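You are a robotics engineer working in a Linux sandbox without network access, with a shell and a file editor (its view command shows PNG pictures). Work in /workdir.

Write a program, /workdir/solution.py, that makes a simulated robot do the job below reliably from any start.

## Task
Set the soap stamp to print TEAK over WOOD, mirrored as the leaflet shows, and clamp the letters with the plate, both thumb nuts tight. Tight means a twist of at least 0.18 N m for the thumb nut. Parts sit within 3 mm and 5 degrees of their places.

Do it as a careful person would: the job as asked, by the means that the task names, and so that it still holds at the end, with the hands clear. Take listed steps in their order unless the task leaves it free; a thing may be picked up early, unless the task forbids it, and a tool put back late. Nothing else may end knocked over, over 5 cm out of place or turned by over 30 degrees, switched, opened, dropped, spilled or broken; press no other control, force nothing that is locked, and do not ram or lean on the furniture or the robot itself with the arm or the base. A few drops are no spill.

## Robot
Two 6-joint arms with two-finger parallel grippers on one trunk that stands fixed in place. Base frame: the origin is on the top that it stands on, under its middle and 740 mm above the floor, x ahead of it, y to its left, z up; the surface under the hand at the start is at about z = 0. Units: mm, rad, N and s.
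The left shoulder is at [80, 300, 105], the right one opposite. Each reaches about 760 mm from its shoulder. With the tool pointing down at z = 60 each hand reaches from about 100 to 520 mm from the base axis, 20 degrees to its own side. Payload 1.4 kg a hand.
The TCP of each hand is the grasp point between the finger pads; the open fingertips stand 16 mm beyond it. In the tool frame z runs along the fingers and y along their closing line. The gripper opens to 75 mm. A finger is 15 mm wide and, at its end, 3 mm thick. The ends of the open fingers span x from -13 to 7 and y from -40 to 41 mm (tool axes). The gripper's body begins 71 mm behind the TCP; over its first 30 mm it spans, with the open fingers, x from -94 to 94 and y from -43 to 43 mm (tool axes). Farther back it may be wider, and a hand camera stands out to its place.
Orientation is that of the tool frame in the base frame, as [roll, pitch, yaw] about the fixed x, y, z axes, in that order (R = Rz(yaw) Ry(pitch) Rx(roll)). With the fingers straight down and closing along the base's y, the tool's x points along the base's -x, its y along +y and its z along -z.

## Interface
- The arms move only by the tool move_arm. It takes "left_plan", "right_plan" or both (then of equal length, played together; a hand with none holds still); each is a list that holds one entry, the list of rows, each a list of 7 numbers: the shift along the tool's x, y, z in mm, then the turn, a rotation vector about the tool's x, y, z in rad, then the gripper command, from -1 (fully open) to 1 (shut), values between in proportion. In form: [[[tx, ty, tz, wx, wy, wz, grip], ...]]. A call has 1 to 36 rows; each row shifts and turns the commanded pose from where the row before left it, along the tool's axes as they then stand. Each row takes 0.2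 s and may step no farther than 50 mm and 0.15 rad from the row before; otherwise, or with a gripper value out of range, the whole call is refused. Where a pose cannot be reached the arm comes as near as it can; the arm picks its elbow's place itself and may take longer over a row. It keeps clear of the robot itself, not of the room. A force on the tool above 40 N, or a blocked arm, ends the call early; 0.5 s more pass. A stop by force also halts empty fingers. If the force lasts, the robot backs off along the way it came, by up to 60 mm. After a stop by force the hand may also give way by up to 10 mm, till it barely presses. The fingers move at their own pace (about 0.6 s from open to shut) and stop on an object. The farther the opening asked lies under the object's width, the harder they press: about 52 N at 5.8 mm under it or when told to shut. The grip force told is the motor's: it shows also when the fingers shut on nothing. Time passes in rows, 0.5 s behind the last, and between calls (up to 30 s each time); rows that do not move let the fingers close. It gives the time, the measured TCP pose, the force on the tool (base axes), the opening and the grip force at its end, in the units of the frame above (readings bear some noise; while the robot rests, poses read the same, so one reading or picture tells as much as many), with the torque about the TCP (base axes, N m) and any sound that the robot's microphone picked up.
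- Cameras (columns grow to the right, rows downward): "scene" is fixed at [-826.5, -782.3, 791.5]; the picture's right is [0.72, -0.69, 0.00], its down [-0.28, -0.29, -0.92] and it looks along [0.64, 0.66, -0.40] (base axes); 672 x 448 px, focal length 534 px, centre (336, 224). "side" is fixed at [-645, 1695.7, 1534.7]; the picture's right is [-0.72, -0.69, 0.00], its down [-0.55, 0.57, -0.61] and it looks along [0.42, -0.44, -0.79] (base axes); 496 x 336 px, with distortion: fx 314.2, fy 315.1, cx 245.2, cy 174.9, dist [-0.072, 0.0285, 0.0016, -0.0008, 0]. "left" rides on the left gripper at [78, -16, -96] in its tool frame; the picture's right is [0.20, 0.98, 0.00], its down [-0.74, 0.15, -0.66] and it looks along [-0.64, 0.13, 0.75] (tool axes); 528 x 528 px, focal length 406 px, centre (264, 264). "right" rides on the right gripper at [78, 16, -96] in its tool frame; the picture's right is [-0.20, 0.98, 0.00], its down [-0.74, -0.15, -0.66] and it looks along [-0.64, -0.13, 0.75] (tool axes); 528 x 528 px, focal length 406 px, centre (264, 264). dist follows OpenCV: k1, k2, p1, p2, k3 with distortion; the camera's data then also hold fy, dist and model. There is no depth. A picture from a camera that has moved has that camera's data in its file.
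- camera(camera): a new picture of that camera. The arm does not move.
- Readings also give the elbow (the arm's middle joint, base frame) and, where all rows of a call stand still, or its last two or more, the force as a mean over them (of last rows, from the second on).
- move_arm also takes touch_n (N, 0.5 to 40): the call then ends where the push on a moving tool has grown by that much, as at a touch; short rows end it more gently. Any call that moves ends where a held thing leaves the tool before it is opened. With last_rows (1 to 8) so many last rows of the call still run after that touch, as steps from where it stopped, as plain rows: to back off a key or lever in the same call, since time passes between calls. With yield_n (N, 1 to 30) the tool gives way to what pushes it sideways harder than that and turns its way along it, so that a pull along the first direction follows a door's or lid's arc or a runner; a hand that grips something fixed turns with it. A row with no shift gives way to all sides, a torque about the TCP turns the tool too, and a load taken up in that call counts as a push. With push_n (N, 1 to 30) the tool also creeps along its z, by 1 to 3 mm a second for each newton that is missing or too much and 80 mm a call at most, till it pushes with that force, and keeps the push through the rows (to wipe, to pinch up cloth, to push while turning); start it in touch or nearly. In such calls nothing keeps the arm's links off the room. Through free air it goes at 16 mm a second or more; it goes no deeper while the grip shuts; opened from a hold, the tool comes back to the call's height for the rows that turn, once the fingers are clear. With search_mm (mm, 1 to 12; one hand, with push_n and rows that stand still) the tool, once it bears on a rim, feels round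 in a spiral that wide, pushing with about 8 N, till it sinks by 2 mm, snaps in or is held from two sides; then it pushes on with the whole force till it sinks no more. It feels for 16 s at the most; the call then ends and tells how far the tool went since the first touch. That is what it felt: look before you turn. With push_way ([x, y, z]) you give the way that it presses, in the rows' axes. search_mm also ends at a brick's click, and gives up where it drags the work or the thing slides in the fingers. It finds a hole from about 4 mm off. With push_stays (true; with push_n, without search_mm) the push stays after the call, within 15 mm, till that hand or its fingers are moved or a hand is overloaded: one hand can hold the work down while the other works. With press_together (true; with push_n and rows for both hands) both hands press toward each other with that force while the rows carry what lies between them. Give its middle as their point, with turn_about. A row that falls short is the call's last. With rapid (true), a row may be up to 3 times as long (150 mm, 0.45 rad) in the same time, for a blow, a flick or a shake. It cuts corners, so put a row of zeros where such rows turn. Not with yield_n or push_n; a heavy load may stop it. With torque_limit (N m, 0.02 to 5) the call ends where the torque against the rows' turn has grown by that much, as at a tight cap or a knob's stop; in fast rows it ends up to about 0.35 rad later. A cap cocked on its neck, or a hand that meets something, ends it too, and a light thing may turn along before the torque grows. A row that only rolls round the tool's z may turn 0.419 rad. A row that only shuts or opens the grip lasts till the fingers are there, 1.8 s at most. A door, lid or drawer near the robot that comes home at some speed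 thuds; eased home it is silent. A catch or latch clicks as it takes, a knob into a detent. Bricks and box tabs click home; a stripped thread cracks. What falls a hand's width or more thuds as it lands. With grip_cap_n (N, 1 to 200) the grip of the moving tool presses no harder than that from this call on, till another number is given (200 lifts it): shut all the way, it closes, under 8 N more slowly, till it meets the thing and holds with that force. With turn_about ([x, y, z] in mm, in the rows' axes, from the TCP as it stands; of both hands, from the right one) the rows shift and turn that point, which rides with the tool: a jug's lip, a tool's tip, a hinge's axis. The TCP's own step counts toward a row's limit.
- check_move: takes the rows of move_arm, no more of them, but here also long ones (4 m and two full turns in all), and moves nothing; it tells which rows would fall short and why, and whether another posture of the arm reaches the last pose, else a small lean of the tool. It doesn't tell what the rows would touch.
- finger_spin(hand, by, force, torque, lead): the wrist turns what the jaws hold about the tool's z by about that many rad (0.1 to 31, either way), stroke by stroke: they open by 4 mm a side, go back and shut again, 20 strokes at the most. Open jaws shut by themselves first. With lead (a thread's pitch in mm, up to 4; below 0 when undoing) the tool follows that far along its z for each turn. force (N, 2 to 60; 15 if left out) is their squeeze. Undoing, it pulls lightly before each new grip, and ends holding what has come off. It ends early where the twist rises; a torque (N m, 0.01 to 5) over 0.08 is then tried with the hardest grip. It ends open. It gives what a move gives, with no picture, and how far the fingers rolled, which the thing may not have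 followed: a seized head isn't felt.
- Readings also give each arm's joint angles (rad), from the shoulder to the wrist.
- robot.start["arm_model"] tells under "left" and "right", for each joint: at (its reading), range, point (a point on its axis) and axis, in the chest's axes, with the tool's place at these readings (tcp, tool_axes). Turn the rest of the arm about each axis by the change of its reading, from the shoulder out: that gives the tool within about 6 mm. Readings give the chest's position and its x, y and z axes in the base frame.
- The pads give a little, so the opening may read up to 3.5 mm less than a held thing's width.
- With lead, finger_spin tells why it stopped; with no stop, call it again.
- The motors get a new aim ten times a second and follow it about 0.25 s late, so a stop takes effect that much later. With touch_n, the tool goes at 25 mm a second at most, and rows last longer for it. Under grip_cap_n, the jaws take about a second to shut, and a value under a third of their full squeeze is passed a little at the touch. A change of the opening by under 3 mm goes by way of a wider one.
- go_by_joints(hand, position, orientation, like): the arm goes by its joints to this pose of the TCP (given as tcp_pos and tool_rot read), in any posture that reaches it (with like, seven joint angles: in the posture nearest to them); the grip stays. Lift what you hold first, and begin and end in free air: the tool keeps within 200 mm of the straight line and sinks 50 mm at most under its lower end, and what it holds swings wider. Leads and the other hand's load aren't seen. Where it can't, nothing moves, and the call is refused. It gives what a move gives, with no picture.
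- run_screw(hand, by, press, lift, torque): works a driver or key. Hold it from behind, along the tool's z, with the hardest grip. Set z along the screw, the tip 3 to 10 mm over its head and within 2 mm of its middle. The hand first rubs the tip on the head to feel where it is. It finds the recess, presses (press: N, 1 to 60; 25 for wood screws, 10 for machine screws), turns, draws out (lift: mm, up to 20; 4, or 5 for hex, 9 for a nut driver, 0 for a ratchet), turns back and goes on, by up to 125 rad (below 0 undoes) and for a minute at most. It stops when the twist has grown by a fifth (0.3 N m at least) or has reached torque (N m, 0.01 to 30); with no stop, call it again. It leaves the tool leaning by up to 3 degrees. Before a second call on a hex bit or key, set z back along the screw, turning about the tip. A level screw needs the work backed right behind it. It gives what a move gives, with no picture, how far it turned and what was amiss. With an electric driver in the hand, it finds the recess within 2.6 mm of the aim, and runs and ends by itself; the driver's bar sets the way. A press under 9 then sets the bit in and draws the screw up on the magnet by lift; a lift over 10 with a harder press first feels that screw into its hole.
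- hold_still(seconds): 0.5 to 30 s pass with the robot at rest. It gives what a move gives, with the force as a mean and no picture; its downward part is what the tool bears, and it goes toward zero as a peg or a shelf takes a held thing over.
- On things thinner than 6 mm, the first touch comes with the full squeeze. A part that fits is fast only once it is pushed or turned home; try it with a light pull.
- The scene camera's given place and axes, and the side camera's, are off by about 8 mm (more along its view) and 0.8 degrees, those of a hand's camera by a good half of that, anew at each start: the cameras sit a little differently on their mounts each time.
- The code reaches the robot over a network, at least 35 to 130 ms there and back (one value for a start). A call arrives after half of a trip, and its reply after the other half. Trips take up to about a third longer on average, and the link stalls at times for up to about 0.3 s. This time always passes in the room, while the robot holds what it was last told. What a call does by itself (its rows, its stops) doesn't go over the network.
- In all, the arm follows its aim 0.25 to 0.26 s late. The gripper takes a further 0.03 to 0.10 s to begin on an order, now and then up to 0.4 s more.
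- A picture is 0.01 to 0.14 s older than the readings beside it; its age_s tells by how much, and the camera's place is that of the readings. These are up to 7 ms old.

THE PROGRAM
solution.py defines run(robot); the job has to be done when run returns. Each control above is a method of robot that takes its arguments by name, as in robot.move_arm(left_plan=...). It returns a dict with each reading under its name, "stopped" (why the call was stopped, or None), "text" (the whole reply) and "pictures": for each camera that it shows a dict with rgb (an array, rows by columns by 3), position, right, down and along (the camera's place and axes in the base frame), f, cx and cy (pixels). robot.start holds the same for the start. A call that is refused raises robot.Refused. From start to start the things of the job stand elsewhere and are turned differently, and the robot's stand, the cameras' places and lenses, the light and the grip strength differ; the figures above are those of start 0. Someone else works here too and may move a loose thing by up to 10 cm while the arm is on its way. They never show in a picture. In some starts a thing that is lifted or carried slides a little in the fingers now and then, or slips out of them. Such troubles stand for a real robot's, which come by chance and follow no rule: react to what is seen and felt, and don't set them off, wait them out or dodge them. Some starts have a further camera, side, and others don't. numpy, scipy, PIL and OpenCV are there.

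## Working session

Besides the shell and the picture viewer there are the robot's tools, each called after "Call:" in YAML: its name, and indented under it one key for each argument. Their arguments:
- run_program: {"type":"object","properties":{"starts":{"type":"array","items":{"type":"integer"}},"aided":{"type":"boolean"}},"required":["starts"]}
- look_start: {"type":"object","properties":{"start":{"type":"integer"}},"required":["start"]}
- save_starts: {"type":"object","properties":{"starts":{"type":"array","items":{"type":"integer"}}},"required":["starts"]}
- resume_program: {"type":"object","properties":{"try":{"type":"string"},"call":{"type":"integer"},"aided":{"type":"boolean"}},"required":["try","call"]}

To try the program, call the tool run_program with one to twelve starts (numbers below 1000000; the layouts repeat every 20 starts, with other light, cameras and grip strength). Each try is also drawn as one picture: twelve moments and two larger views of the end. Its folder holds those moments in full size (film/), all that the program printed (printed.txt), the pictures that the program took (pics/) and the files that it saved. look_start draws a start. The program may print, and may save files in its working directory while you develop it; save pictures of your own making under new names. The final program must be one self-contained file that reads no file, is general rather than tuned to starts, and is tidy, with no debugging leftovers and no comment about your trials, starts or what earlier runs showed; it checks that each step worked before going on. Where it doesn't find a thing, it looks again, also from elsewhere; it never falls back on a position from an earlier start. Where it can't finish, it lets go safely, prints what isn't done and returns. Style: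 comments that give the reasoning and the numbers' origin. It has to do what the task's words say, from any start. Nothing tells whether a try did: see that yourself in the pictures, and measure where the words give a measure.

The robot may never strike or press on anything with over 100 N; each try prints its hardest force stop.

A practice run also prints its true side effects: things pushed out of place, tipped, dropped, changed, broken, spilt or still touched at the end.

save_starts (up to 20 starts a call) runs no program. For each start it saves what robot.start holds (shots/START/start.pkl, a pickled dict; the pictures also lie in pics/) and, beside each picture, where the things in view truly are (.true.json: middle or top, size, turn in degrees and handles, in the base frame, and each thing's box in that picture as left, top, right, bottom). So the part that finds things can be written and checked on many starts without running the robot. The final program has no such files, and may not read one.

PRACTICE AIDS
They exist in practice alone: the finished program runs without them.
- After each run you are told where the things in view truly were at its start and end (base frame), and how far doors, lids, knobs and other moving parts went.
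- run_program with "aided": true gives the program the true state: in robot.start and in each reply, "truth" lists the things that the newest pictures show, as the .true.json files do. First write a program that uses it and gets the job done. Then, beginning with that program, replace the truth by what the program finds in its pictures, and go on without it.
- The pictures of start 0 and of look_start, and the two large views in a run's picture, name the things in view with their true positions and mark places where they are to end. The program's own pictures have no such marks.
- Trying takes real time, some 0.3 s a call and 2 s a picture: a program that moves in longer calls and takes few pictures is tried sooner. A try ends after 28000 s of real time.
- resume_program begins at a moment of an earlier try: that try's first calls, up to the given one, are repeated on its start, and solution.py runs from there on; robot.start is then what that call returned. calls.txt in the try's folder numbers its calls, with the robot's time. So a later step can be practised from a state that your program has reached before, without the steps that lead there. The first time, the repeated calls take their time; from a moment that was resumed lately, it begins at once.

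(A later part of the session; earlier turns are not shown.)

```bash
cd /workdir; cat src/a_math.py src/g_arm.py; cat dev/hook.py dev/vb.py dev/v1.py
```

```text
import collections
import contextlib
import itertools

import cv2
import numpy as np
from scipy.optimize import least_squares
from scipy.spatial import ConvexHull
from scipy.spatial.transform import Rotation

DEG = np.pi / 180
X, Y, Z = np.eye(3)


# ----------------------------------------------------------------------------------------------
# Poses: 4 x 4 matrices, in mm and rad
# ----------------------------------------------------------------------------------------------

def turn(vector):
    return cv2.Rodrigues(np.array(vector, float))[0]


def turn_vector(matrix):
    return Rotation.from_matrix(matrix[:3, :3]).as_rotvec()


def pose(position=(0, 0, 0), rotation=np.eye(3)):
    result = np.eye(4)
    result[:3, :3], result[:3, 3] = rotation, position
    return result


def inverse(frame):
    return pose(-frame[:3, :3].T @ frame[:3, 3], frame[:3, :3].T)


def apply(frame, points):
    return np.asarray(points) @ frame[:3, :3].T + frame[:3, 3]


def nudged(frame, step):
    """The frame shifted by step[:3] and turned by step[3:], both in its own axes."""
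    return frame @ pose(step[:3], turn(step[3:]))


def difference(frame, other):
    """The step that nudges frame into other."""
    between = inverse(frame) @ other
    return np.r_[between[:3, 3], turn_vector(between)]


def shifted(frame, offset):
    return pose(frame[:3, 3] + offset, frame[:3, :3])


def turn_about(point, vector):
    return pose(point, turn(vector)) @ pose(-point)


def lying_flat(x, y, z, yaw):
    return pose((x, y, z), turn(yaw * Z))


def spun(frame, angle):
    return frame @ pose(rotation=turn(angle * Z))


def ramp(value, low, high):
    """0 at low, 1 at high and beyond."""
    return np.clip((value - low) / (high - low), 0, 1)


def yaw_of(frame):
    return np.arctan2(frame[1, 0], frame[0, 0])


def unit(vector):
    return vector / np.maximum(np.linalg.norm(vector, axis=-1, keepdims=True), 1e-9)


def norm(vector):
    return float(np.linalg.norm(vector))


def weights(*spreads):
    """Information matrix of independent errors with these standard deviations."""
    return np.diag(1 / np.square(np.array(spreads, float)))


# ----------------------------------------------------------------------------------------------
# An arm
# ----------------------------------------------------------------------------------------------

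TRAVEL_HEIGHT = 72.0        # for the lowest point in the hand: the set letters reach up to 53 mm
PAD = np.array([-1.5, 0.0, 11.0])       # middle of the part of the pads that grips, in the tool's frame
SAFE_MARGIN = 0.035         # rad from a joint's limit; the commanded pose is known to about 0.01


# Where an arm truly is differs from its readings by offsets of the six joints, a nudge of the tool
# and a nudge of the whole arm. Gravity bends the shoulder down and tips the trunk a little.
USUAL_ERRORS = np.r_[0, 0.015, 0, 0, 0, 0, 1.3, 0, -1.5, 0, 0, 0, 0, 0, 0, 0, -0.014, 0]
ERROR_SPREADS = np.r_[[0.025] * 6, [0.8] * 3, [0.003] * 3, 5, 3, 2, 0.005, 0.01, 0.015]


class Setback(Exception):
    """A step went wrong, but can be begun anew."""


class Arm:
    """Poses are true ones, as well as the calibration knows them, unless they are called readings."""

    def __init__(self, robot, side, bench):
        self.robot, self.side, self.bench = robot, side, bench
        self.errors = USUAL_ERRORS
        self.hand, self.white = inverse(MOUNT[side]), np.ones(3)
        self.order = -1.0                   # the gripper's command
        self.held, self.grip = None, None   # the thing in the hand, and the tool's pose in its frame
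        self.first_grip = None              # that pose as the fingers closed
        self.take_readings(robot.start)
        self.aim = self.reading             # the reading that the present command should give
        self.astray = False                 # whether the last move ended far from its aim
        self.open_shot = None               # any picture with the fingers open

    def take_readings(self, reply):
        position, angles = reply[self.side + "_tcp_pos"], reply[self.side + "_tool_rot"]
        self.reading = pose(position, Rotation.from_euler("xyz", angles).as_matrix())
        self.width = reply[self.side + "_width"]
        self.force, self.torque = np.array(reply[self.side + "_ft_force"]), np.array(reply[self.side + "_torque"])

    def tool_at(self, joints, errors=None):
        errors = self.errors if errors is None else errors
        return nudged(nudged(np.eye(4), errors[12:]) @ forward(self.side, joints + errors[:6]), errors[6:12])

    def joints_for(self, tools):
        of_tool, of_arm = (inverse(nudged(np.eye(4), nudge)) for nudge in (self.errors[6:12], self.errors[12:]))
        return backward(self.side, of_arm @ tools @ of_tool) - self.errors[:6]

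    @property
    def joints(self):
        return backward(self.side, self.reading)

    @property
    def tool(self):
        return self.tool_at(self.joints)

    @property
    def load(self):
        """The frame of the thing in the hand."""
        return self.tool @ inverse(self.grip)

    @property
    def dropped(self):
        return self.held is not None and self.width < 6

    def closed_on(self, width):
        """The pads give: the opening may read up to 3.5 mm less than the width."""
        return -4.5 < self.width - width < 2

    @property
    def slid(self):
        """Whether the thing has moved so far in the fingers that it has to be taken anew."""
        return (norm(apply(self.grip, PAD) - apply(self.first_grip, PAD)) > 5.5
                or norm(difference(self.grip, self.first_grip)[3:]) > 14 * DEG)

    def margin(self, tools):
        joints = self.joints_for(tools)
        return np.minimum(joints - LOWEST, HIGHEST - joints).min(-1)

    def keeps_off_robot(self, tools):
        """Whether the forearm stays clear of the mast, and the hand of the other arm."""
        other = BASE[self.side][:2] * (1, -1)
        wrists = tools[..., :3, 3] - tools[..., :3, :3] @ WRIST_TO_TCP
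        room = np.minimum(*(np.linalg.norm(place[..., :2] - other, axis=-1) for place in (wrists, tools[..., :3, 3])))
        return (room > 220) & (self.joints_for(tools)[..., 0] < 80 * DEG)

    def outline(self, opening=None):
        """The points of the hand and of what it holds, in the tool's frame."""
        points = hand_points(self.width if opening is None else opening)
        if self.held is None:
            return points
        load = apply(inverse(self.grip), np.vstack([self.held.shape.corners, self.held.shape.edges[::5, :3]]))
        return np.vstack([points, np.c_[load, np.zeros(len(load))]])

    # Pictures

    def shoot(self):
        shot = Shot(self.robot.camera(camera=self.side)["pictures"][self.side], self.side, self.width, self.white)
        self.reading = shot.reading @ inverse(MOUNT[self.side])
        self.place_camera(shot)
        return shot

    def place_camera(self, shot):
        shot.hand = self.hand
        shot.joints = backward(self.side, shot.reading @ inverse(MOUNT[self.side]))
        shot.camera = self.tool_at(shot.joints) @ inverse(self.hand)

    # Moves

    def send(self, rows, pressing=False, **options):
        """Plays rows, 36 to a call. Returns the last reply; its "stopped" tells of an early end."""
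        for start in range(0, len(rows), 36):
            part = [[float(value) for value in row] for row in rows[start:start + 36]]
            try:
                reply = self.robot.move_arm(**{self.side + "_plan": [part]}, **options)
            except self.robot.Refused as refusal:
                raise Setback(refusal) from refusal
            self.take_readings(reply)
            way = [self.aim]
            for row in part:
                way += [nudged(way[-1], np.array(row[:6]) * share) for share in np.linspace(0, 1, 9)[1:]]
            if reply["stopped"]:    # the command stays on the rows' line, as far as the tool got
                self.aim = min(way, key=lambda there: norm(difference(there, self.reading) * (1, 1, 1, 300, 300, 300)))
                break
            self.aim = way[-1]
        # The soft joints come to rest about 1 mm off at random, and more with a load. So the aim
        # is drawn only part of the way to where they rest, unless the arm has found its own way.
        lag = difference(self.aim, self.reading)
        dbg("lag", self, lag, reply)  #DBG
        self.astray = norm(lag[:3]) > 14 or norm(lag[3:]) > 0.07
        self.aim = nudged(self.aim, lag * (1 if self.astray else 0 if pressing else 0.4))
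        return reply

    def rows_through(self, readings, pace):
        """Rows from the commanded pose through these poses, slower at both ends. Pace is in mm a row."""
        poses = [self.aim, *readings]
        steps = [difference(a, b) for a, b in zip(poses, poses[1:])]
        lengths = np.r_[0, np.cumsum([max(norm(s[:3]), 300 * norm(s[3:]), 1e-6) for s in steps])]
        marks = [0.0]
        while marks[-1] < lengths[-1]:
            marks.append(marks[-1] + min(pace, 6 + 0.7 * marks[-1], 4 + 0.45 * (lengths[-1] - marks[-1])))
        rows, here = [], self.aim
        for mark in np.array(marks[1:]) * lengths[-1] / marks[-1]:
            i = min(np.searchsorted(lengths, mark, side="right"), len(steps)) - 1
            there = nudged(poses[i], steps[i] * (mark - lengths[i]) / (lengths[i + 1] - lengths[i]))
            rows.append([*difference(here, there), self.order])
            here = there
        return rows

    def glide(self, *tools, pace=12.0, **options):
        """A short move in straight lines. Returns whether it ended at a limit of the torque."""
        if self.margin(np.array(tools)).min() < 0:
            raise Setback("that pose is out of reach")
        rows = self.rows_through([forward(self.side, self.joints_for(tool)) for tool in tools], pace)
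        stopped = self.send(rows + [[0] * 6 + [self.order]], **options)["stopped"]
        if stopped and ("torque_limit" not in options or self.dropped):
            raise Setback(stopped)
        return bool(stopped)

    def lift(self, height):
        points = np.zeros((1, 4))
        way = self.raised(self.joints, points, self.tool[2, 3] + height)
        self.send(self.rows_through([forward(self.side, joints) for joints in way[1:]], 12) + [[0] * 6 + [self.order]])
        if self.dropped:
            raise Setback("it has slipped out of the fingers")

    def relax(self):
        """Takes the command back to where the tool is, so that it presses on nothing."""
        self.glide(self.tool, pace=4, pressing=True)

    def order_opening(self, opening):
        """The fingers go to that opening during the next move."""
        self.order = float(np.clip(1 - opening / (FULL_OPENING / 2), -1, 1))

    def set_opening(self, opening):
        self.order_opening(opening)
        self.send([[0] * 6 + [self.order]], pressing=True)

    def raised(self, joints, points, height=TRAVEL_HEIGHT):
        """Joint angles step by step up to that height: straight up, or else from the shoulder."""
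        way = [joints]
        while len(way) < 40:
            tool = self.tool_at(way[-1])
            lacking = height - clearance(placed(tool, points))
            if lacking < 1:
                break
            higher = shifted(tool, min(lacking, 8) * Z)
            way.append(self.joints_for(higher) if self.margin(higher) > SAFE_MARGIN else way[-1] - (0, 0.015, 0, 0, 0, 0))
        return way

    def route(self, goal, opening=None):
        """Joint angles up, over and down to the goal that keep off all known things, or None."""
        points, room = self.outline(opening), self.bench.obstacles(self.held)
        # Within a few millimetres sideways there is no need to go up first.
        height = TRAVEL_HEIGHT if norm((goal - self.tool)[:2, 3]) > 45 or norm(difference(self.tool, goal)[3:]) > 0.3 else 0
        up, down = self.raised(self.joints, points, height), self.raised(self.joints_for(goal), points, height)[::-1]

        def room_at(joints):
            return room(placed(self.tool_at(joints), points))

        def drawn_in(joints, radius):
            middle = backward(self.side, pose(BASE[self.side] + (radius, 0, 50), DOWN))
            return np.r_[joints[0], middle[1:5], joints[5]]

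        if any(room_at(joints) < min(1.0, room_at(end) - 1) for way, end in ((up, up[0]), (down, down[-1])) for joints in way):
            return None
        needed = min(10, room_at(up[-1]) - 1, room_at(down[0]) - 1)
        detours = [[]] + [[drawn_in(joints, radius) for joints in ends] for radius in (300, 230, 150)
                          for ends in ([down[0]], [up[-1]], [up[-1], down[0]])]
        for detour in detours:
            corners, over = [up[-1], *detour, down[0]], []
            for a, b in zip(corners, corners[1:]):
                over += [self.raised(joints, points, height)[-1]
                         for joints in np.linspace(a, b, 2 + int(np.abs(b - a).max() / 0.05))[1:]]
            if all(room_at(joints) > needed for joints in over):
                return up[1:] + over + down[1:]
        return None

    def travel(self, goal, opening=None):
        way = self.route(goal, opening) if self.margin(goal) > 0 else None
        if way is None:
            raise Setback("there is no free way")
        rows = self.rows_through([forward(self.side, joints) for joints in way], 42.0 if self.held is None else 30.0)
        reply = self.send(rows + [[0] * 6 + [self.order]] * 2)
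        if reply["stopped"] or self.astray:
            raise Setback(reply["stopped"] or "the arm does not get there")

    def facing(self, azimuth, radius, height):
        """Fingers down, by the readings, at a place round the arm's base. The azimuth counts inwards."""
        swing = turn(HANDED[self.side] * azimuth * DEG * Z)
        reading = pose(BASE[self.side] * (1, 1, 0) + swing @ (radius, 0, height), swing @ DOWN)
        return self.tool_at(backward(self.side, reading))

    def park(self):
        """Out of the other arm's way, and clear of the work and of the wall."""
        room, points = self.bench.obstacles(), hand_points(FULL_OPENING)
        goal = max((self.facing(azimuth, 170, 160) for azimuth in (-40, -20, 0)),
                   key=lambda tool: min(10, room(placed(tool, points))))
        if norm(self.tool[:3, 3] - goal[:3, 3]) > 40:
            self.travel(goal)
# ---- development hook (never in the final program) ----
import pickle,time,sys,traceback,os
np.set_printoptions(precision=2,suppress=True,linewidth=200)
_L=dict(calls=0,pics=0,t=0,truth={},n=0,t0=time.time());_out=None;MAXPICS=330
def P(*a):
    print('[c%d p%d t%.0f]'%(_L['calls'],_L['pics'],_L['t']),*[round(x,2) if isinstance(x,float) else x for x in a],file=_out,flush=True)
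class Spy:
    def __init__(s,r): s.r=r;s.start=r.start;s.Refused=r.Refused;s.see(r.start)
    def see(s,o):
        _L['t']=o.get('time',_L['t'])
        _L['now']=o.get('truth') or []
        if o.get('truth'):
            names={t['name'] for t in o['truth']}
            for t in o['truth']:
                k=[k for k,v in _L['truth'].items() if v['name']==t['name'] and (t['name'] not in('thumb nut','letter o block') or norm(np.subtract(v['centre'],t['centre']))<20)]
                _L['truth'][k[0] if k else len(_L['truth'])]=t
    def __getattr__(s,n):
        def f(**k):
            if _L['pics']>MAXPICS: raise SystemExit('budget')
            o=getattr(s.r,n)(**k);_L['calls']+=1;_L['pics']+=len(o.get('pictures') or {});s.see(o)
            extra=[l for l in o['text'].split('\n') if not l.startswith(('time:','left_','right_','chest')) and l.strip() and 'joints allow' not in l]
            extra=[l for l in extra if 'changed by as much' not in l];st=o.get('stopped');st=None if st and 'changed by as much' in st else st
            if n!='camera' and (st or extra): P(n,'stop:',st,'|',' / '.join(extra)[:420])
            return o
        return f
def _gauge():
    h=[t for t in _L['truth'].values() if t['name']=='type holder']
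    if not h or 'bench' not in _L: return np.eye(4)
    return lying_flat(*h[0]['centre'][:2],HOLDER_TOP,h[0]['yaw']*DEG)@inverse(_L['bench'].holder)
def _near(thing):
    key='block' if thing.shape is BLOCK else 'nut' if thing.shape is NUT else 'plate'
    c=[t for t in _L['truth'].values() if key in t['name']]
    if not c: return ''
    m=apply(_gauge(),thing.middle)
    t=min(c,key=lambda t:norm(m-t['centre']));return f"| true {t['name'][6:9]} d={np.round(m-t['centre'],1)} yaw {t['yaw']} tilt {t['tilt']}"
_SH={'brass':BLOCK,'red':NUT,'steel':PLATE}
def _save(j,tag):
    def th(t): return {**t.__dict__,'shape':t.shape.colour}
    S=dict(arms=[{**{k:v for k,v in a.__dict__.items() if k not in('robot','bench')},'open_shot':a.open_shot.__dict__,'held':a.held and th(a.held)} for a in j.arms],
           bench={**j.bench.__dict__,'things':[th(t) for t in j.bench.things]},truth=_L['truth'])
    pickle.dump(S,open(f'state_{tag}.pkl','wb'));P('STATE',tag,'at call',_L['calls'])
def _load(robot,path):
    S=pickle.load(open(path,'rb'));j=Job(robot)
    def th(d):
        t=Thing(_SH[d['shape']],d['frame']);t.__dict__.update({**d,'shape':t.shape});return t
    j.bench.__dict__.update({**S['bench'],'things':[th(d) for d in S['bench']['things']]});j.bench.set_holder(j.bench.holder)
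    for a,d in zip(j.arms,S['arms']):
        s=Shot.__new__(Shot);s.__dict__.update(d['open_shot']);a.__dict__.update({**d,'open_shot':s,'held':d['held'] and th(d['held'])})
    _L['bench']=j.bench;_L['truth']=S['truth'];return j
def _th(t): return f"{t.shape.colour} {t.letter} {t.lead:.2f} w{t.worth*1e3:.1f} {t.middle.round()} yaw {yaw_of(t.frame)/DEG:.0f} tilt {np.arccos(np.clip(t.frame[2,2],-1,1))/DEG:.0f} {_near(t)}"
def _draw(tag,shot,shape,frame,text):
    k=2;im=cv2.resize(np.clip(shot.rgb[:,:,::-1],0,255).astype('u1'),None,fx=k,fy=k,interpolation=cv2.INTER_CUBIC)
    m=match_edges(shot,shape,frame,shot.blank()==0,2,True)
    if m is not None:
        u=shot.project(frame,m[0]);res=((m[1]-u)*m[2]).sum(1)
        for p,e in zip(u,res): cv2.circle(im,tuple(np.round(((p+.5)*k-.5)*16).astype(int)),18,(0,255,0) if abs(e)<.9 else (0,0,255),-1,cv2.LINE_AA,4)
    im=im[::-1,::-1].copy();cv2.putText(im,f"p{_L['pics']} {tag} {text}",(4,30),0,1,(0,255,255),2)
    _L['n']+=1;cv2.imwrite(f"o{_L['pics']:03d}_{tag}.jpg",im,[cv2.IMWRITE_JPEG_QUALITY,80])
def dbg(what,*a):
    if what=='note': P(*a)
    elif what=='fit':
        tag,shot,shape,fit=a[:4];d=difference(a[4],fit.frame) if len(a)>4 else np.zeros(6)
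        P('  fit',tag,'%.2f'%fit.share,fit.matched,d[:3],d[3:]/DEG);_draw(tag,shot,shape,fit.frame,'%.2f'%fit.share)
    elif what=='calib':
        j,m=a
        if len(j.holder_views)%10==0: P('calib rms %.2f'%np.sqrt((m**2).mean()),j.bench.holder[:2,3],yaw_of(j.bench.holder)/DEG,*[np.r_[x.errors[:6]/DEG,x.errors[12:15],x.errors[15:]/DEG].round(1) for x in j.arms]);_L['bench']=j.bench
    elif what=='state': _save(*a)
    elif what=='survey':
        for t in a[0].bench.things: P(' ',_th(t))
    elif what=='plan':
        t,p=a;P('PLAN',_th(t))
        if p: T=t.frame@p.skew@p[1];P('    ',p[0].side,'direct' if p.direct else 'relay',p.opening,(turn_vector(p.skew)/DEG).round(),'grip',p[1][:3,3].round(1),'z',p[1][:3,2].round(2),'joints',(p[0].joints_for(T)/DEG).round(),'cpu %.0f'%time.process_time())
    elif what=='take': P('  take',a[0].letter,'%.2f w%.1f'%(a[0].lead,a[0].worth*1e3),a[1][:3],a[1][3:]/DEG,_near(a[0]))
    elif what=='lag':
        arm,lag,r=a;_LAG.append((_L['calls'],arm.side,arm.aim.copy(),lag,bool(r['stopped']),arm.held is not None,arm.force.copy()))
        if norm(lag[:3])>6: P('  LAG',arm.side,arm.aim[:3,:3]@lag[:3],lag[3:]/DEG,arm.force)
    elif what=='grip': P('  grip w',a[0].width,'miss',a[1][:3],a[1][3:]/DEG,'f',a[0].force)
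    elif what=='down': P('  down at',a[1][:3,3].round(),'dz',a[0].tool[2,3]-a[1][2,3],'f',a[0].force)
_run=run;_LAG=[];_META=[]
_shoot=Arm.shoot
def _sh(s):
    o=_shoot(s);_META.append(dict(call=_L['calls'],pic=_L['pics'],side=s.side,opening=o.opening,camera=o.camera,hand=s.hand,white=s.white,holder=s.bench.holder,grip=s.grip if s.held else None,held=s.held and s.held.shape.colour,
        things=[(t.shape.colour,t.frame,t.letter,t.in_place) for t in s.bench.things],truth=list(_L['truth'].values()),now=_L['now']));return o
Arm.shoot=_sh
def run(robot):
    global _out
    _out=open('log.txt','w')
    try: _run(Spy(robot))
    except BaseException: P(traceback.format_exc());print(traceback.format_exc().strip().split(chr(10))[-1][:150])
    pickle.dump((_LAG,_META),open('meta.pkl','wb'))
    P('END real %.0f cpu %.0f'%(time.time()-_L['t0'],time.process_time()))
# vision benchmark data: python3 dev/vb.py build RUNGLOB  -> /tmp/vb.pkl
def dbg(*a):pass
exec(open('/workdir/dev/lib.py').read())
import os
def cases(pattern):
    out=[]
    for d in sorted(glob.glob('/workdir/runs/'+pattern)):
        run=os.path.basename(d);M=load_run(run);last={m['side']:m for m in M}
        h=[t for t in M[-1]['truth'] if t['name']=='type holder']
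        if not h: continue
        P=sorted([p for p in glob.glob(f"{d}/pics/*.png") if not p.split('/')[-1].startswith('000')],key=lambda p:int(p.split('/')[-1].split('_')[0]))
        S=pickle.load(open(d+'/state_survey.pkl','rb'));H=S['bench']['holder']
        G=H@inverse(lying_flat(*h[0]['centre'][:2],HOLDER_TOP,h[0]['yaw']*DEG));j,_=load_state(d+'/state_survey.pkl');arms={a.side:a for a in j.arms}
        before=set()
        for m in M:
            fresh=m.get('now') or [t for t in m['truth'] if id(t) not in before];before={id(t) for t in m['truth']}
            f=P[m['pic']-1];c=json.load(open(f[:-3]+'json'));c['rgb']=np.zeros((528,528,3),'u1')
            a=arms[m['side']];s=Shot(c,m['side'],m['opening'],a.white);a.place_camera(s);tr=[]
            for t in fresh:
                if ('block' in t['name'] or 'nut' in t['name']) and t['foot_top_z'][0]<12:
                    p=apply(G,np.array(t['centre']));u=s.pixel_of(p)
                    if apply(inverse(s.camera),p)[2]>50 and (u>0).all() and (u<528).all():
                        tr.append(dict(name=t['name'],middle=p,yaw=t['yaw']*DEG+yaw_of(G),tilt=t['tilt']))
            out.append(dict(run=run,pic=m['pic'],file=f,side=m['side'],opening=m['opening'],white=a.white,hand=a.hand,camera=s.camera,holder=H,held=m['held'],grip=m['grip'],things=m['things'],truth=tr))
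    return out
def case_shot(k):
    c=json.load(open(k['file'][:-3]+'json'));c['rgb']=np.array(Image.open(k['file']).convert('RGB'))
    s=Shot(c,k['side'],k['opening'],k['white']);s.hand=k['hand'];s.camera=k['camera'];return s
def case_bench(k):
    b=Bench();b.set_holder(k['holder'])
    for c,f,l,ip in k['things']:
        t=Thing(_SH[c],f);t.in_place=ip;t.worth=.003;b.things.append(t)
    if not b.all(PLATE) and k['held']!='steel': b.things.append(Thing(PLATE,b.on_rests))
    return b
def case_view(k,s): return s.open_view([(s.hand@inverse(k['grip']),_SH[k['held']])],13) if k['held'] else s.open_view()
def tilt_of(f): return np.degrees(np.arccos(np.clip(f[2,2],-1,1)))
def tile(s,shape,frame,view,text,mid):
    im=big(s)
    if frame is not None: overlay(im,s,shape,s.seen_from_here(frame),view=view,r=18)
    im=np.clip(255*(im/255.)**.75,0,255).astype('u1');h=int(406*56/norm(mid-s.camera[:3,3]))
    im=cv2.resize(cropat(im,s.pixel_of(mid),h,2),(196,196),interpolation=cv2.INTER_AREA)
    for i,t in enumerate(text.split('|')): cv2.putText(im,t,(2,12+13*i),0,.4,(0,255,255),1)
    return im
if sys.argv[1:2]==['build']:
    C=sum([cases(p) for p in sys.argv[2:]],[]);pickle.dump(C,open('/tmp/vb.pkl','wb'));print(len(C),sum(len(k['truth']) for k in C))
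# tracked sightings
exec(open('/workdir/dev/vb.py').read())
from multiprocessing import Pool
C=pickle.load(open('/tmp/vb.pkl','rb'));cv2.setNumThreads(1)
def work(k):
    out=[];s=None
    if k['pic']<25: return out
    b=case_bench(k)
    for t in b.loose(BLOCK)+b.loose(NUT):
        tr=[x for x in k['truth'] if ('nut' in x['name'])==(t.shape is NUT) and norm(x['middle']-t.middle)<9 and abs(x['tilt']-tilt_of(t.frame))<20]
        if not tr or norm(t.middle-k['camera'][:3,3])>240: continue
        if s is None: s=case_shot(k);view=case_view(k,s)
        g=sight(s,t.shape,b.at_rest(t,s.camera[:3,3]),view)
        if g.in_view<.9: continue
        x=tr[0];dy=((yaw_of(g.frame)-x['yaw'])/DEG+90)%180-90 if t.shape is BLOCK and x['tilt']<5 else 0
        r=dict(run=k['run'],pic=k['pic'],nut=t.shape is NUT,share=g.share,merit=g.merit,d=g.middle-x['middle'],dtilt=tilt_of(g.frame)-x['tilt'],dyaw=dy,lying=x['tilt']>20,ov=getattr(g,'overlap',0))
        r['tile']=tile(s,t.shape,g.frame,view,f"{k['run'][-2:]} p{k['pic']} s{g.share:.2f} o{r['ov']:.2f}|t{r['dtilt']:.0f} y{dy:.0f} z{r['d'][2]:.0f}",g.middle);out.append(r)
    return out
R=sum(Pool(2).map(work,C,8),[])
for name,sel in (('standing',[r for r in R if not r['nut'] and not r['lying']]),('lying',[r for r in R if not r['nut'] and r['lying']]),('nuts',[r for r in R if r['nut']])):
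    sh=np.array([r['share'] for r in sel]);dy=np.abs([r['dyaw'] for r in sel]);dt=np.abs([r['dtilt'] for r in sel]);dz=np.array([r['d'][2] for r in sel])
    print(name,len(sel),'share pct',np.percentile(sh,[1,5,20,50]),'ov',np.percentile([r['ov'] for r in sel],[1,5,20,50]),'<.7:',(sh<.7).sum(),'yaw>8:',(dy>8).sum(),'yaw>45',(dy>45).sum(),'tilt',np.percentile(dt,[50,90,99]),'dz',np.percentile(dz,[1,10,50,90,99]))
R.sort(key=lambda r:r['share']-abs(r['dyaw'])/60);mont([r['tile'] for r in R[:40]],8)
```

```bash
cd /workdir; for s in 40 41 42 43 44 45 46 47 48 49 50 51; do echo "== $s"; grep -n -E "SETBACK|stop: [^N]" runs/019_start$s/log.txt | cut -c1-190 | head -8; done; cat dev/lg.sh
```

```text
== 40
== 41
65:[c103 p39 t210] SETBACK there is no free way
170:[c239 p70 t498] SETBACK there is no free way
258:[c347 p101 t680] SETBACK the thing is not seen in the fingers
283:[c380 p111 t718] SETBACK the thing is not seen in the fingers
324:[c439 p123 t786] SETBACK the thing is not seen in the fingers
364:[c488 p137 t843] SETBACK the thing is not seen in the fingers
439:[c630 p160 t1160] move_arm stop: stopped in row 20 (left hand): the torque grew by the amount asked; the commanded pose is now the measured one | stopped in row 20 (left hand): the torqu
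506:[c794 p164 t1504] move_arm stop: stopped in row 16 (left hand): the torque grew by the amount asked; the commanded pose is now the measured one | stopped in row 16 (left hand): the torqu
== 42
224:[c325 p97 t640] SETBACK the thing is not seen in the fingers
266:[c384 p112 t725] SETBACK it does not lie flat on the letters' feet
274:[c392 p115 t743] SETBACK it is not where it was
282:[c399 p118 t757] SETBACK it is not where it was
290:[c406 p121 t771] SETBACK it is not where it was
== 43
114:[c182 p60 t374] SETBACK it is not where it was
138:[c240 p79 t487] move_arm stop: stopped in row 9 (left hand): the held thing left the tool; the commanded pose is now the measured one | stopped in row 9 (left hand): the held thing left 
139:[c240 p79 t487] SETBACK stopped in row 9 (left hand): the held thing left the tool; the commanded pose is now the measured one
== 44
219:[c304 p92 t566] SETBACK it does not lie flat on the letters' feet
227:[c312 p95 t584] SETBACK it is not where it was
235:[c319 p98 t597] SETBACK it is not where it was
243:[c327 p101 t617] SETBACK it is not where it was
== 45
108:[c168 p56 t323] move_arm stop: stopped in row 18 (left hand): the held thing left the tool; the commanded pose is now the measured one | stopped in row 18 (left hand): the held thing lef
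109:[c168 p56 t323] SETBACK stopped in row 18 (left hand): the held thing left the tool; the commanded pose is now the measured one
== 46
94:[c141 p48 t283] move_arm stop: stopped in row 8 (right hand): the held thing left the tool; the commanded pose is now the measured one | stopped in row 8 (right hand): the held thing left
95:[c141 p48 t283] SETBACK stopped in row 8 (right hand): the held thing left the tool; the commanded pose is now the measured one
128:[c188 p61 t376] SETBACK the arm does not get there
219:[c302 p96 t550] SETBACK it does not lie flat on the letters' feet
227:[c309 p99 t559] SETBACK it is not where it was
235:[c316 p102 t569] SETBACK it is not where it was
243:[c323 p105 t580] SETBACK it is not where it was
== 47
136:[c203 p65 t394] move_arm stop: stopped in row 16 (right hand): the held thing left the tool; the commanded pose is now the measured one | stopped in row 16 (right hand): the held thing l
137:[c203 p65 t394] SETBACK stopped in row 16 (right hand): the held thing left the tool; the commanded pose is now the measured one
141:[c209 p67 t408] SETBACK there is no free way
156:[c234 p74 t454] move_arm stop: stopped in row 10 (left hand): the held thing left the tool; the commanded pose is now the measured one | stopped in row 10 (left hand): the held thing lef
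157:[c234 p74 t454] SETBACK stopped in row 10 (left hand): the held thing left the tool; the commanded pose is now the measured one
== 48
204:[c299 p91 t583] SETBACK it does not lie flat on the letters' feet
212:[c306 p94 t593] SETBACK it is not where it was
220:[c314 p97 t610] SETBACK it is not where it was
228:[c323 p100 t635] SETBACK it is not where it was
== 49
52:[c93 p38 t183] SETBACK it is not where it was
159:[c247 p77 t488] SETBACK it lies otherwise than it seemed to
164:[c298 p97 t600] SETBACK it lies otherwise than it seemed to
168:[c303 p99 t614] SETBACK it lies otherwise than it seemed to
173:[c397 p134 t855] SETBACK it lies otherwise than it seemed to
178:[c480 p168 t1064] SETBACK it lies otherwise than it seemed to
182:[c485 p170 t1077] SETBACK it lies otherwise than it seemed to
187:[c569 p203 t1287] SETBACK it lies otherwise than it seemed to
== 50
52:[c89 p36 t175] SETBACK it is not where it was
101:[c157 p52 t319] SETBACK that pose is out of reach
104:[c162 p54 t332] SETBACK it is not where it was
294:[c460 p113 t1032] move_arm stop: stopped in row 22 (right hand): the torque grew by the amount asked; the commanded pose is now the measured one | stopped in row 22 (right hand): the tor
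514:[c779 p117 t1634] move_arm stop: stopped in row 4 (right hand): the torque grew by the amount asked; the commanded pose is now the measured one | stopped in row 4 (right hand): the torqu
== 51
55:[c91 p36 t185] move_arm stop: stopped in row 9 (left hand): the held thing left the tool; the commanded pose is now the measured one | stopped in row 9 (left hand): the held thing left th
56:[c91 p36 t185] SETBACK stopped in row 9 (left hand): the held thing left the tool; the commanded pose is now the measured one
61:[c110 p44 t227] SETBACK it lies otherwise than it seemed to
110:[c186 p65 t371] SETBACK it is not where it was
222:[c321 p91 t683] SETBACK the fingers did not close on it
226:[c328 p94 t692] SETBACK it is not where it was
229:[c332 p96 t701] SETBACK it is not where it was
232:[c336 p98 t711] SETBACK it is not where it was
#!/bin/bash
# lg.sh RUN [from_call] [to_call] : compact log without routine lines
awk -v a=${2:-0} -v b=${3:-99999} '{c=substr($1,3)+0; if(c>=a&&c<=b)print}' /workdir/runs/$1/log.txt | grep -v -E 'fit holder|fit calib|     over |     touch |     slid |   letter |stroke' | cut -c1-${W:-185}
```

```bash
cd /workdir; sed -n '/STATE plate/,$p' runs/019_start41/log.txt | cut -c1-170 | head -90
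```

```text
[c535 p152 t895] STATE plate at call 535
[c535 p152 t895] PLAN red None 0.00 w3.4 [ 421. -293.   17.] yaw -10 tilt 1 | true nut d=[-0.5 -3.1 -0.3] yaw 138.0 tilt 0
[c535 p152 t895]      right relay 40.0 [0. 0. 0.] grip [ 0.  0. 23.] z [ 0.  0. -1.] joints [-4. 28. 91. 60. 92. 50.] cpu 43
[c538 p153 t903]   take None 0.00 w4.1 [0.14 1.57 0.66] [-0.42  0.1  -1.26] | true nut d=[-0.  -1.5  0.3] yaw 138.0 tilt 0
[c540 p154 t905]   take None 0.00 w4.9 [-0.09  0.8   0.64] [-0.41  0.26 -2.34] | true nut d=[-0.4 -2.2  0.3] yaw 138.0 tilt 0
[c542 p154 t907]   grip w 26.6 miss [ 0.16 -0.58  0.11] [ 0.06 -0.04 -0.06] f [-1.1  0.2 -0.5]
[c544 p155 t908]   fit hold 0.56 35 [ 0.51 -0.11  0.5 ] [ 0.96 -0.72 -0.12]
[c546 p156 t916]   fit hold 0.76 48 [-0.14  0.13 -0.  ] [ 1.21 -0.54  0.09]
[c547 p156 t919]   down at [289.  60.  27.] dz 3.89 f [1.8 4.4 8.2]
[c550 p156 t922] PLAN red None 0.00 w2.7 [343. 306.  18.] yaw 1 tilt 1 | true nut d=[3.9 0.1 1.2] yaw -29.0 tilt 0
[c550 p156 t922]      left direct 40.0 [0. 0. 0.] grip [ 0.  0. 23.] z [ 0.  0. -1.] joints [ -9.  10. 115.  54.  89.  66.] cpu 44
[c553 p157 t931]   take None 0.00 w4.4 [-4.36 -2.62 -1.12] [0.4  0.77 0.57] | true nut d=[-0.3 -2.6  0. ] yaw -29.0 tilt 0
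[c555 p158 t933]   take None 0.00 w5.4 [-4.84 -2.89 -1.59] [ 0.09  0.41 -1.49] | true nut d=[-0.8 -2.9 -0.4] yaw -29.0 tilt 0
[c557 p158 t936]   grip w 26.1 miss [ 0.44  0.22 -1.47] [0.15 0.07 0.36] f [ 0.9 -0.8 -0.7]
[c559 p159 t937]   fit hold 0.71 47 [-0.29  0.57  0.6 ] [-0.25  0.07  0.18]
[c562 p160 t946]   fit hold 0.60 32 [-0.18  0.25 -0.19] [ 0.03  0.28 -0.05]
[c562 p160 t946]   fit holder 0.83 91 [ 0.42 -0.49  0.01] [-0.26  0.1  -0.36]
[c566 p160 t954]    stud -0.94 [ 0.3  -1.13 -0.91] f [ 2.2 -1.3  6.8]
[c568 p160 t957]    stud -0.91 [-0.27 -0.62 -1.31] f [ 0.  -1.3  7.9]
[c570 p160 t960]    stud -1.31 [ 1.04  0.27 -0.83] f [-0.5 -0.4  5.2]
[c572 p160 t962]    stud -0.83 [-0.79  0.39 -0.93] f [-1.4 -0.7  4.7]
[c574 p160 t965]    stud -0.93 [-0.35 -0.02 -0.93] f [ 0.6 -0.4  6.9]
[c576 p160 t968]    stud -0.93 [ 0.23  0.06 -0.83] f [ 1.7 -1.9  7.4]
[c578 p160 t971]    stud -0.83 [-0.09  0.26 -1.03] f [ 1.9 -1.5  6.8]
[c580 p160 t974]    stud -1.03 [-0.16  0.83 -1.46] f [-2.9 -0.5  7.8]
[c582 p160 t976]    stud -1.46 [ 0.32 -0.91 -1.04] f [ 1.6 -2.5  7.3]
[c584 p160 t979]    stud -1.04 [ 0.44 -2.01 -3.49] f [-0.1 -0.6  2.7]
[c585 p160 t982]    stroke 0.52 False 26.1 [-0.05  0.11  0.02]
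[c589 p160 t998]    stroke 4.19 False 26.0 [-0.1   0.08  0.01]
[c593 p160 t1014]    stroke 7.85 False 26.0 [-0.01  0.18  0.01]
[c597 p160 t1030]    stroke 11.52 False 26.0 [0.06 0.32 0.  ]
[c601 p160 t1046]    stroke 15.18 False 26.0 [-0.02  0.06  0.05]
[c605 p160 t1062]    stroke 18.85 False 26.0 [-0.13 -0.05  0.04]
[c609 p160 t1078]    stroke 22.51 False 26.0 [ 0.02 -0.01  0.  ]
[c613 p160 t1094]    stroke 26.18 False 26.0 [-0.29 -0.33 -0.02]
[c617 p160 t1110]    stroke 29.84 False 26.0 [0.08 0.26 0.05]
[c621 p160 t1126]    stroke 33.51 False 26.0 [-0.01  0.    0.05]
[c625 p160 t1142]    stroke 37.09 False 26.0 [-0.12 -0.12 -0.02]
[c626 p160 t1144]    stroke 37.17 False 26.0 [ 0.09  0.35 -0.01]
[c630 p160 t1160] move_arm stop: stopped in row 20 (left hand): the torque grew by the amount asked; the commanded pose is now the measured one | stopped in row 20 (left 
[c631 p160 t1162]    twist [-0.4   0.3  -0.02  0.19 -0.06  2.63] [0.16 0.26 0.23] [0.1 0.1 0.2] 26.1
[c631 p160 t1162]    stroke 38.18 True 26.1 [0.16 0.26 0.23]
[c634 p160 t1166] PLAN red None 0.00 w2.0 [291.  59.  17.] yaw 135 tilt 0 | true nut d=[0.8 1.2 0. ] yaw -75.0 tilt 0
[c634 p160 t1166]      left direct 40.0 [0. 0. 0.] grip [ 0.  0. 23.] z [ 0.  0. -1.] joints [41. 24. 96. 59. 89. 40.] cpu 46
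[c636 p161 t1169]   take None 0.00 w4.4 [-0.2   1.6   1.06] [-0.52  0.28 -0.35] | true nut d=[-0.2 -0.1  1.1] yaw -75.0 tilt 0
[c638 p162 t1171]   take None 0.00 w5.3 [0.61 1.53 0.85] [-0.28  0.11 -1.06] | true nut d=[-0.7  0.5  0.9] yaw -75.0 tilt 0
[c640 p162 t1174]   grip w 26.0 miss [ 1.55 -0.12  1.33] [-0.07  0.13  0.03] f [ 0.3 -0.3  1.2]
[c642 p163 t1175]   fit hold 0.68 46 [ 1.21 -0.45  0.54] [ 0.44 -0.11 -0.09]
[c644 p164 t1180]   fit hold 0.58 32 [-0.13 -0.14 -0.03] [-0.26  0.29 -0.2 ]
[c644 p164 t1180]   fit holder 0.84 83 [-0.92  2.05  0.73] [-0.13  0.15 -0.05]
[c648 p164 t1188]    stud -0.41 [ 0.32 -0.55 -2.88] f [ 1.3 -1.3  3.2]
[c649 p164 t1191]    stroke 1.04 False 26.0 [-0.01 -0.02  0.06]
[c653 p164 t1200]    stroke 2.08 False 26.0 [-0.02  0.03  0.03]
[c657 p164 t1208]    stroke 3.12 False 26.0 [-0.27  0.05  0.04]
[c661 p164 t1217]    stroke 4.15 False 26.0 [0.19 0.07 0.03]
[c665 p164 t1225]    stroke 5.19 False 26.0 [-0.01  0.06  0.02]
[c669 p164 t1234]    stroke 6.23 False 26.0 [-0.07  0.02  0.01]
[c673 p164 t1243]    stroke 7.27 False 26.2 [-0.38 -0.12  0.02]
[c677 p164 t1252]    stroke 8.31 False 26.1 [0.01 0.04 0.06]
[c681 p164 t1260]    stroke 9.35 False 26.0 [-0.37 -0.28  0.07]
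[c685 p164 t1269]    stroke 10.38 False 26.0 [0.33 0.06 0.04]
[c689 p164 t1277]    stroke 11.43 False 26.1 [-0.06  0.02  0.02]
[c693 p164 t1286]    stroke 12.46 False 26.1 [0.16 0.03 0.07]
[c697 p164 t1295]    stroke 13.5 False 26.1 [ 0.   -0.01  0.02]
[c701 p164 t1303]    stroke 14.54 False 26.1 [ 0.   -0.12  0.05]
[c705 p164 t1312]    stroke 15.57 False 26.1 [-0.31  0.02  0.06]
[c709 p164 t1320]    stroke 16.6 False 26.1 [-0.01 -0.02  0.09]
[c713 p164 t1328]    stroke 17.65 False 26.2 [-0.11 -0.04  0.04]
[c717 p164 t1337]    stroke 18.69 False 26.2 [0.03 0.05 0.02]
[c721 p164 t1346]    stroke 19.72 False 26.1 [ 0.   -0.02  0.05]
[c725 p164 t1355]    stroke 20.75 False 26.1 [0.31 0.16 0.06]
[c729 p164 t1364]    stroke 21.78 False 26.2 [0.51 0.16 0.05]
[c733 p164 t1372]    stroke 22.81 False 26.2 [0.03 0.05 0.04]
[c737 p164 t1381]    stroke 23.85 False 26.5 [-0.12  0.04  0.03]
[c741 p164 t1389]    stroke 24.88 False 26.3 [0.28 0.12 0.06]
[c743 p164 t1393]   LAG left [-4.64  1.25  4.06] [ 0.16 -0.23  0.29] [ 1.5 -1.1 -0.2]
[c745 p164 t1397]    stroke 25.91 False 26.2 [-0.15  0.08  0.05]
[c749 p164 t1406]    stroke 26.94 False 26.2 [ 0.25 -0.01  0.01]
[c751 p164 t1410]   LAG left [-5.14  1.75  2.79] [ 0.46 -0.23  0.29] [ 1.4 -1.   0.5]
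[c753 p164 t1414]    stroke 27.99 False 26.2 [-0.46 -0.18  0.07]
[c755 p164 t1419]   LAG left [-4.84  1.85  3.56] [ 0.22 -0.23  0.4 ] [ 1.8 -1.4 -0.4]
[c757 p164 t1423]    stroke 29.02 False 26.2 [0.03 0.09 0.04]
[c759 p164 t1427]   LAG left [-5.34  1.85  4.02] [ 0.47 -0.23  0.06] [ 1.6 -1.6  1.2]
[c761 p164 t1432]    stroke 30.06 False 26.1 [-0.21  0.01  0.06]
[c763 p164 t1436]   LAG left [-5.35  1.96  3.19] [ 0.28 -0.    0.17] [ 2.5 -1.9  0.3]
[c765 p164 t1440]    stroke 31.1 False 26.2 [-0.05 -0.02  0.01]
[c767 p164 t1444]   LAG left [-5.65  2.06  4.15] [ 0.34 -0.11 -0.  ] [-2.1  1.  -1.1]
[c769 p164 t1448]    stroke 32.13 False 26.2 [-0.05 -0.1   0.08]
[c771 p164 t1453]   LAG left [-4.95  2.16  4.02] [ 0.34 -0.23  0.29] [ 1.1 -0.5 -0.3]
[c773 p164 t1457]    stroke 33.18 False 26.2 [-0.12 -0.03  0.02]
```

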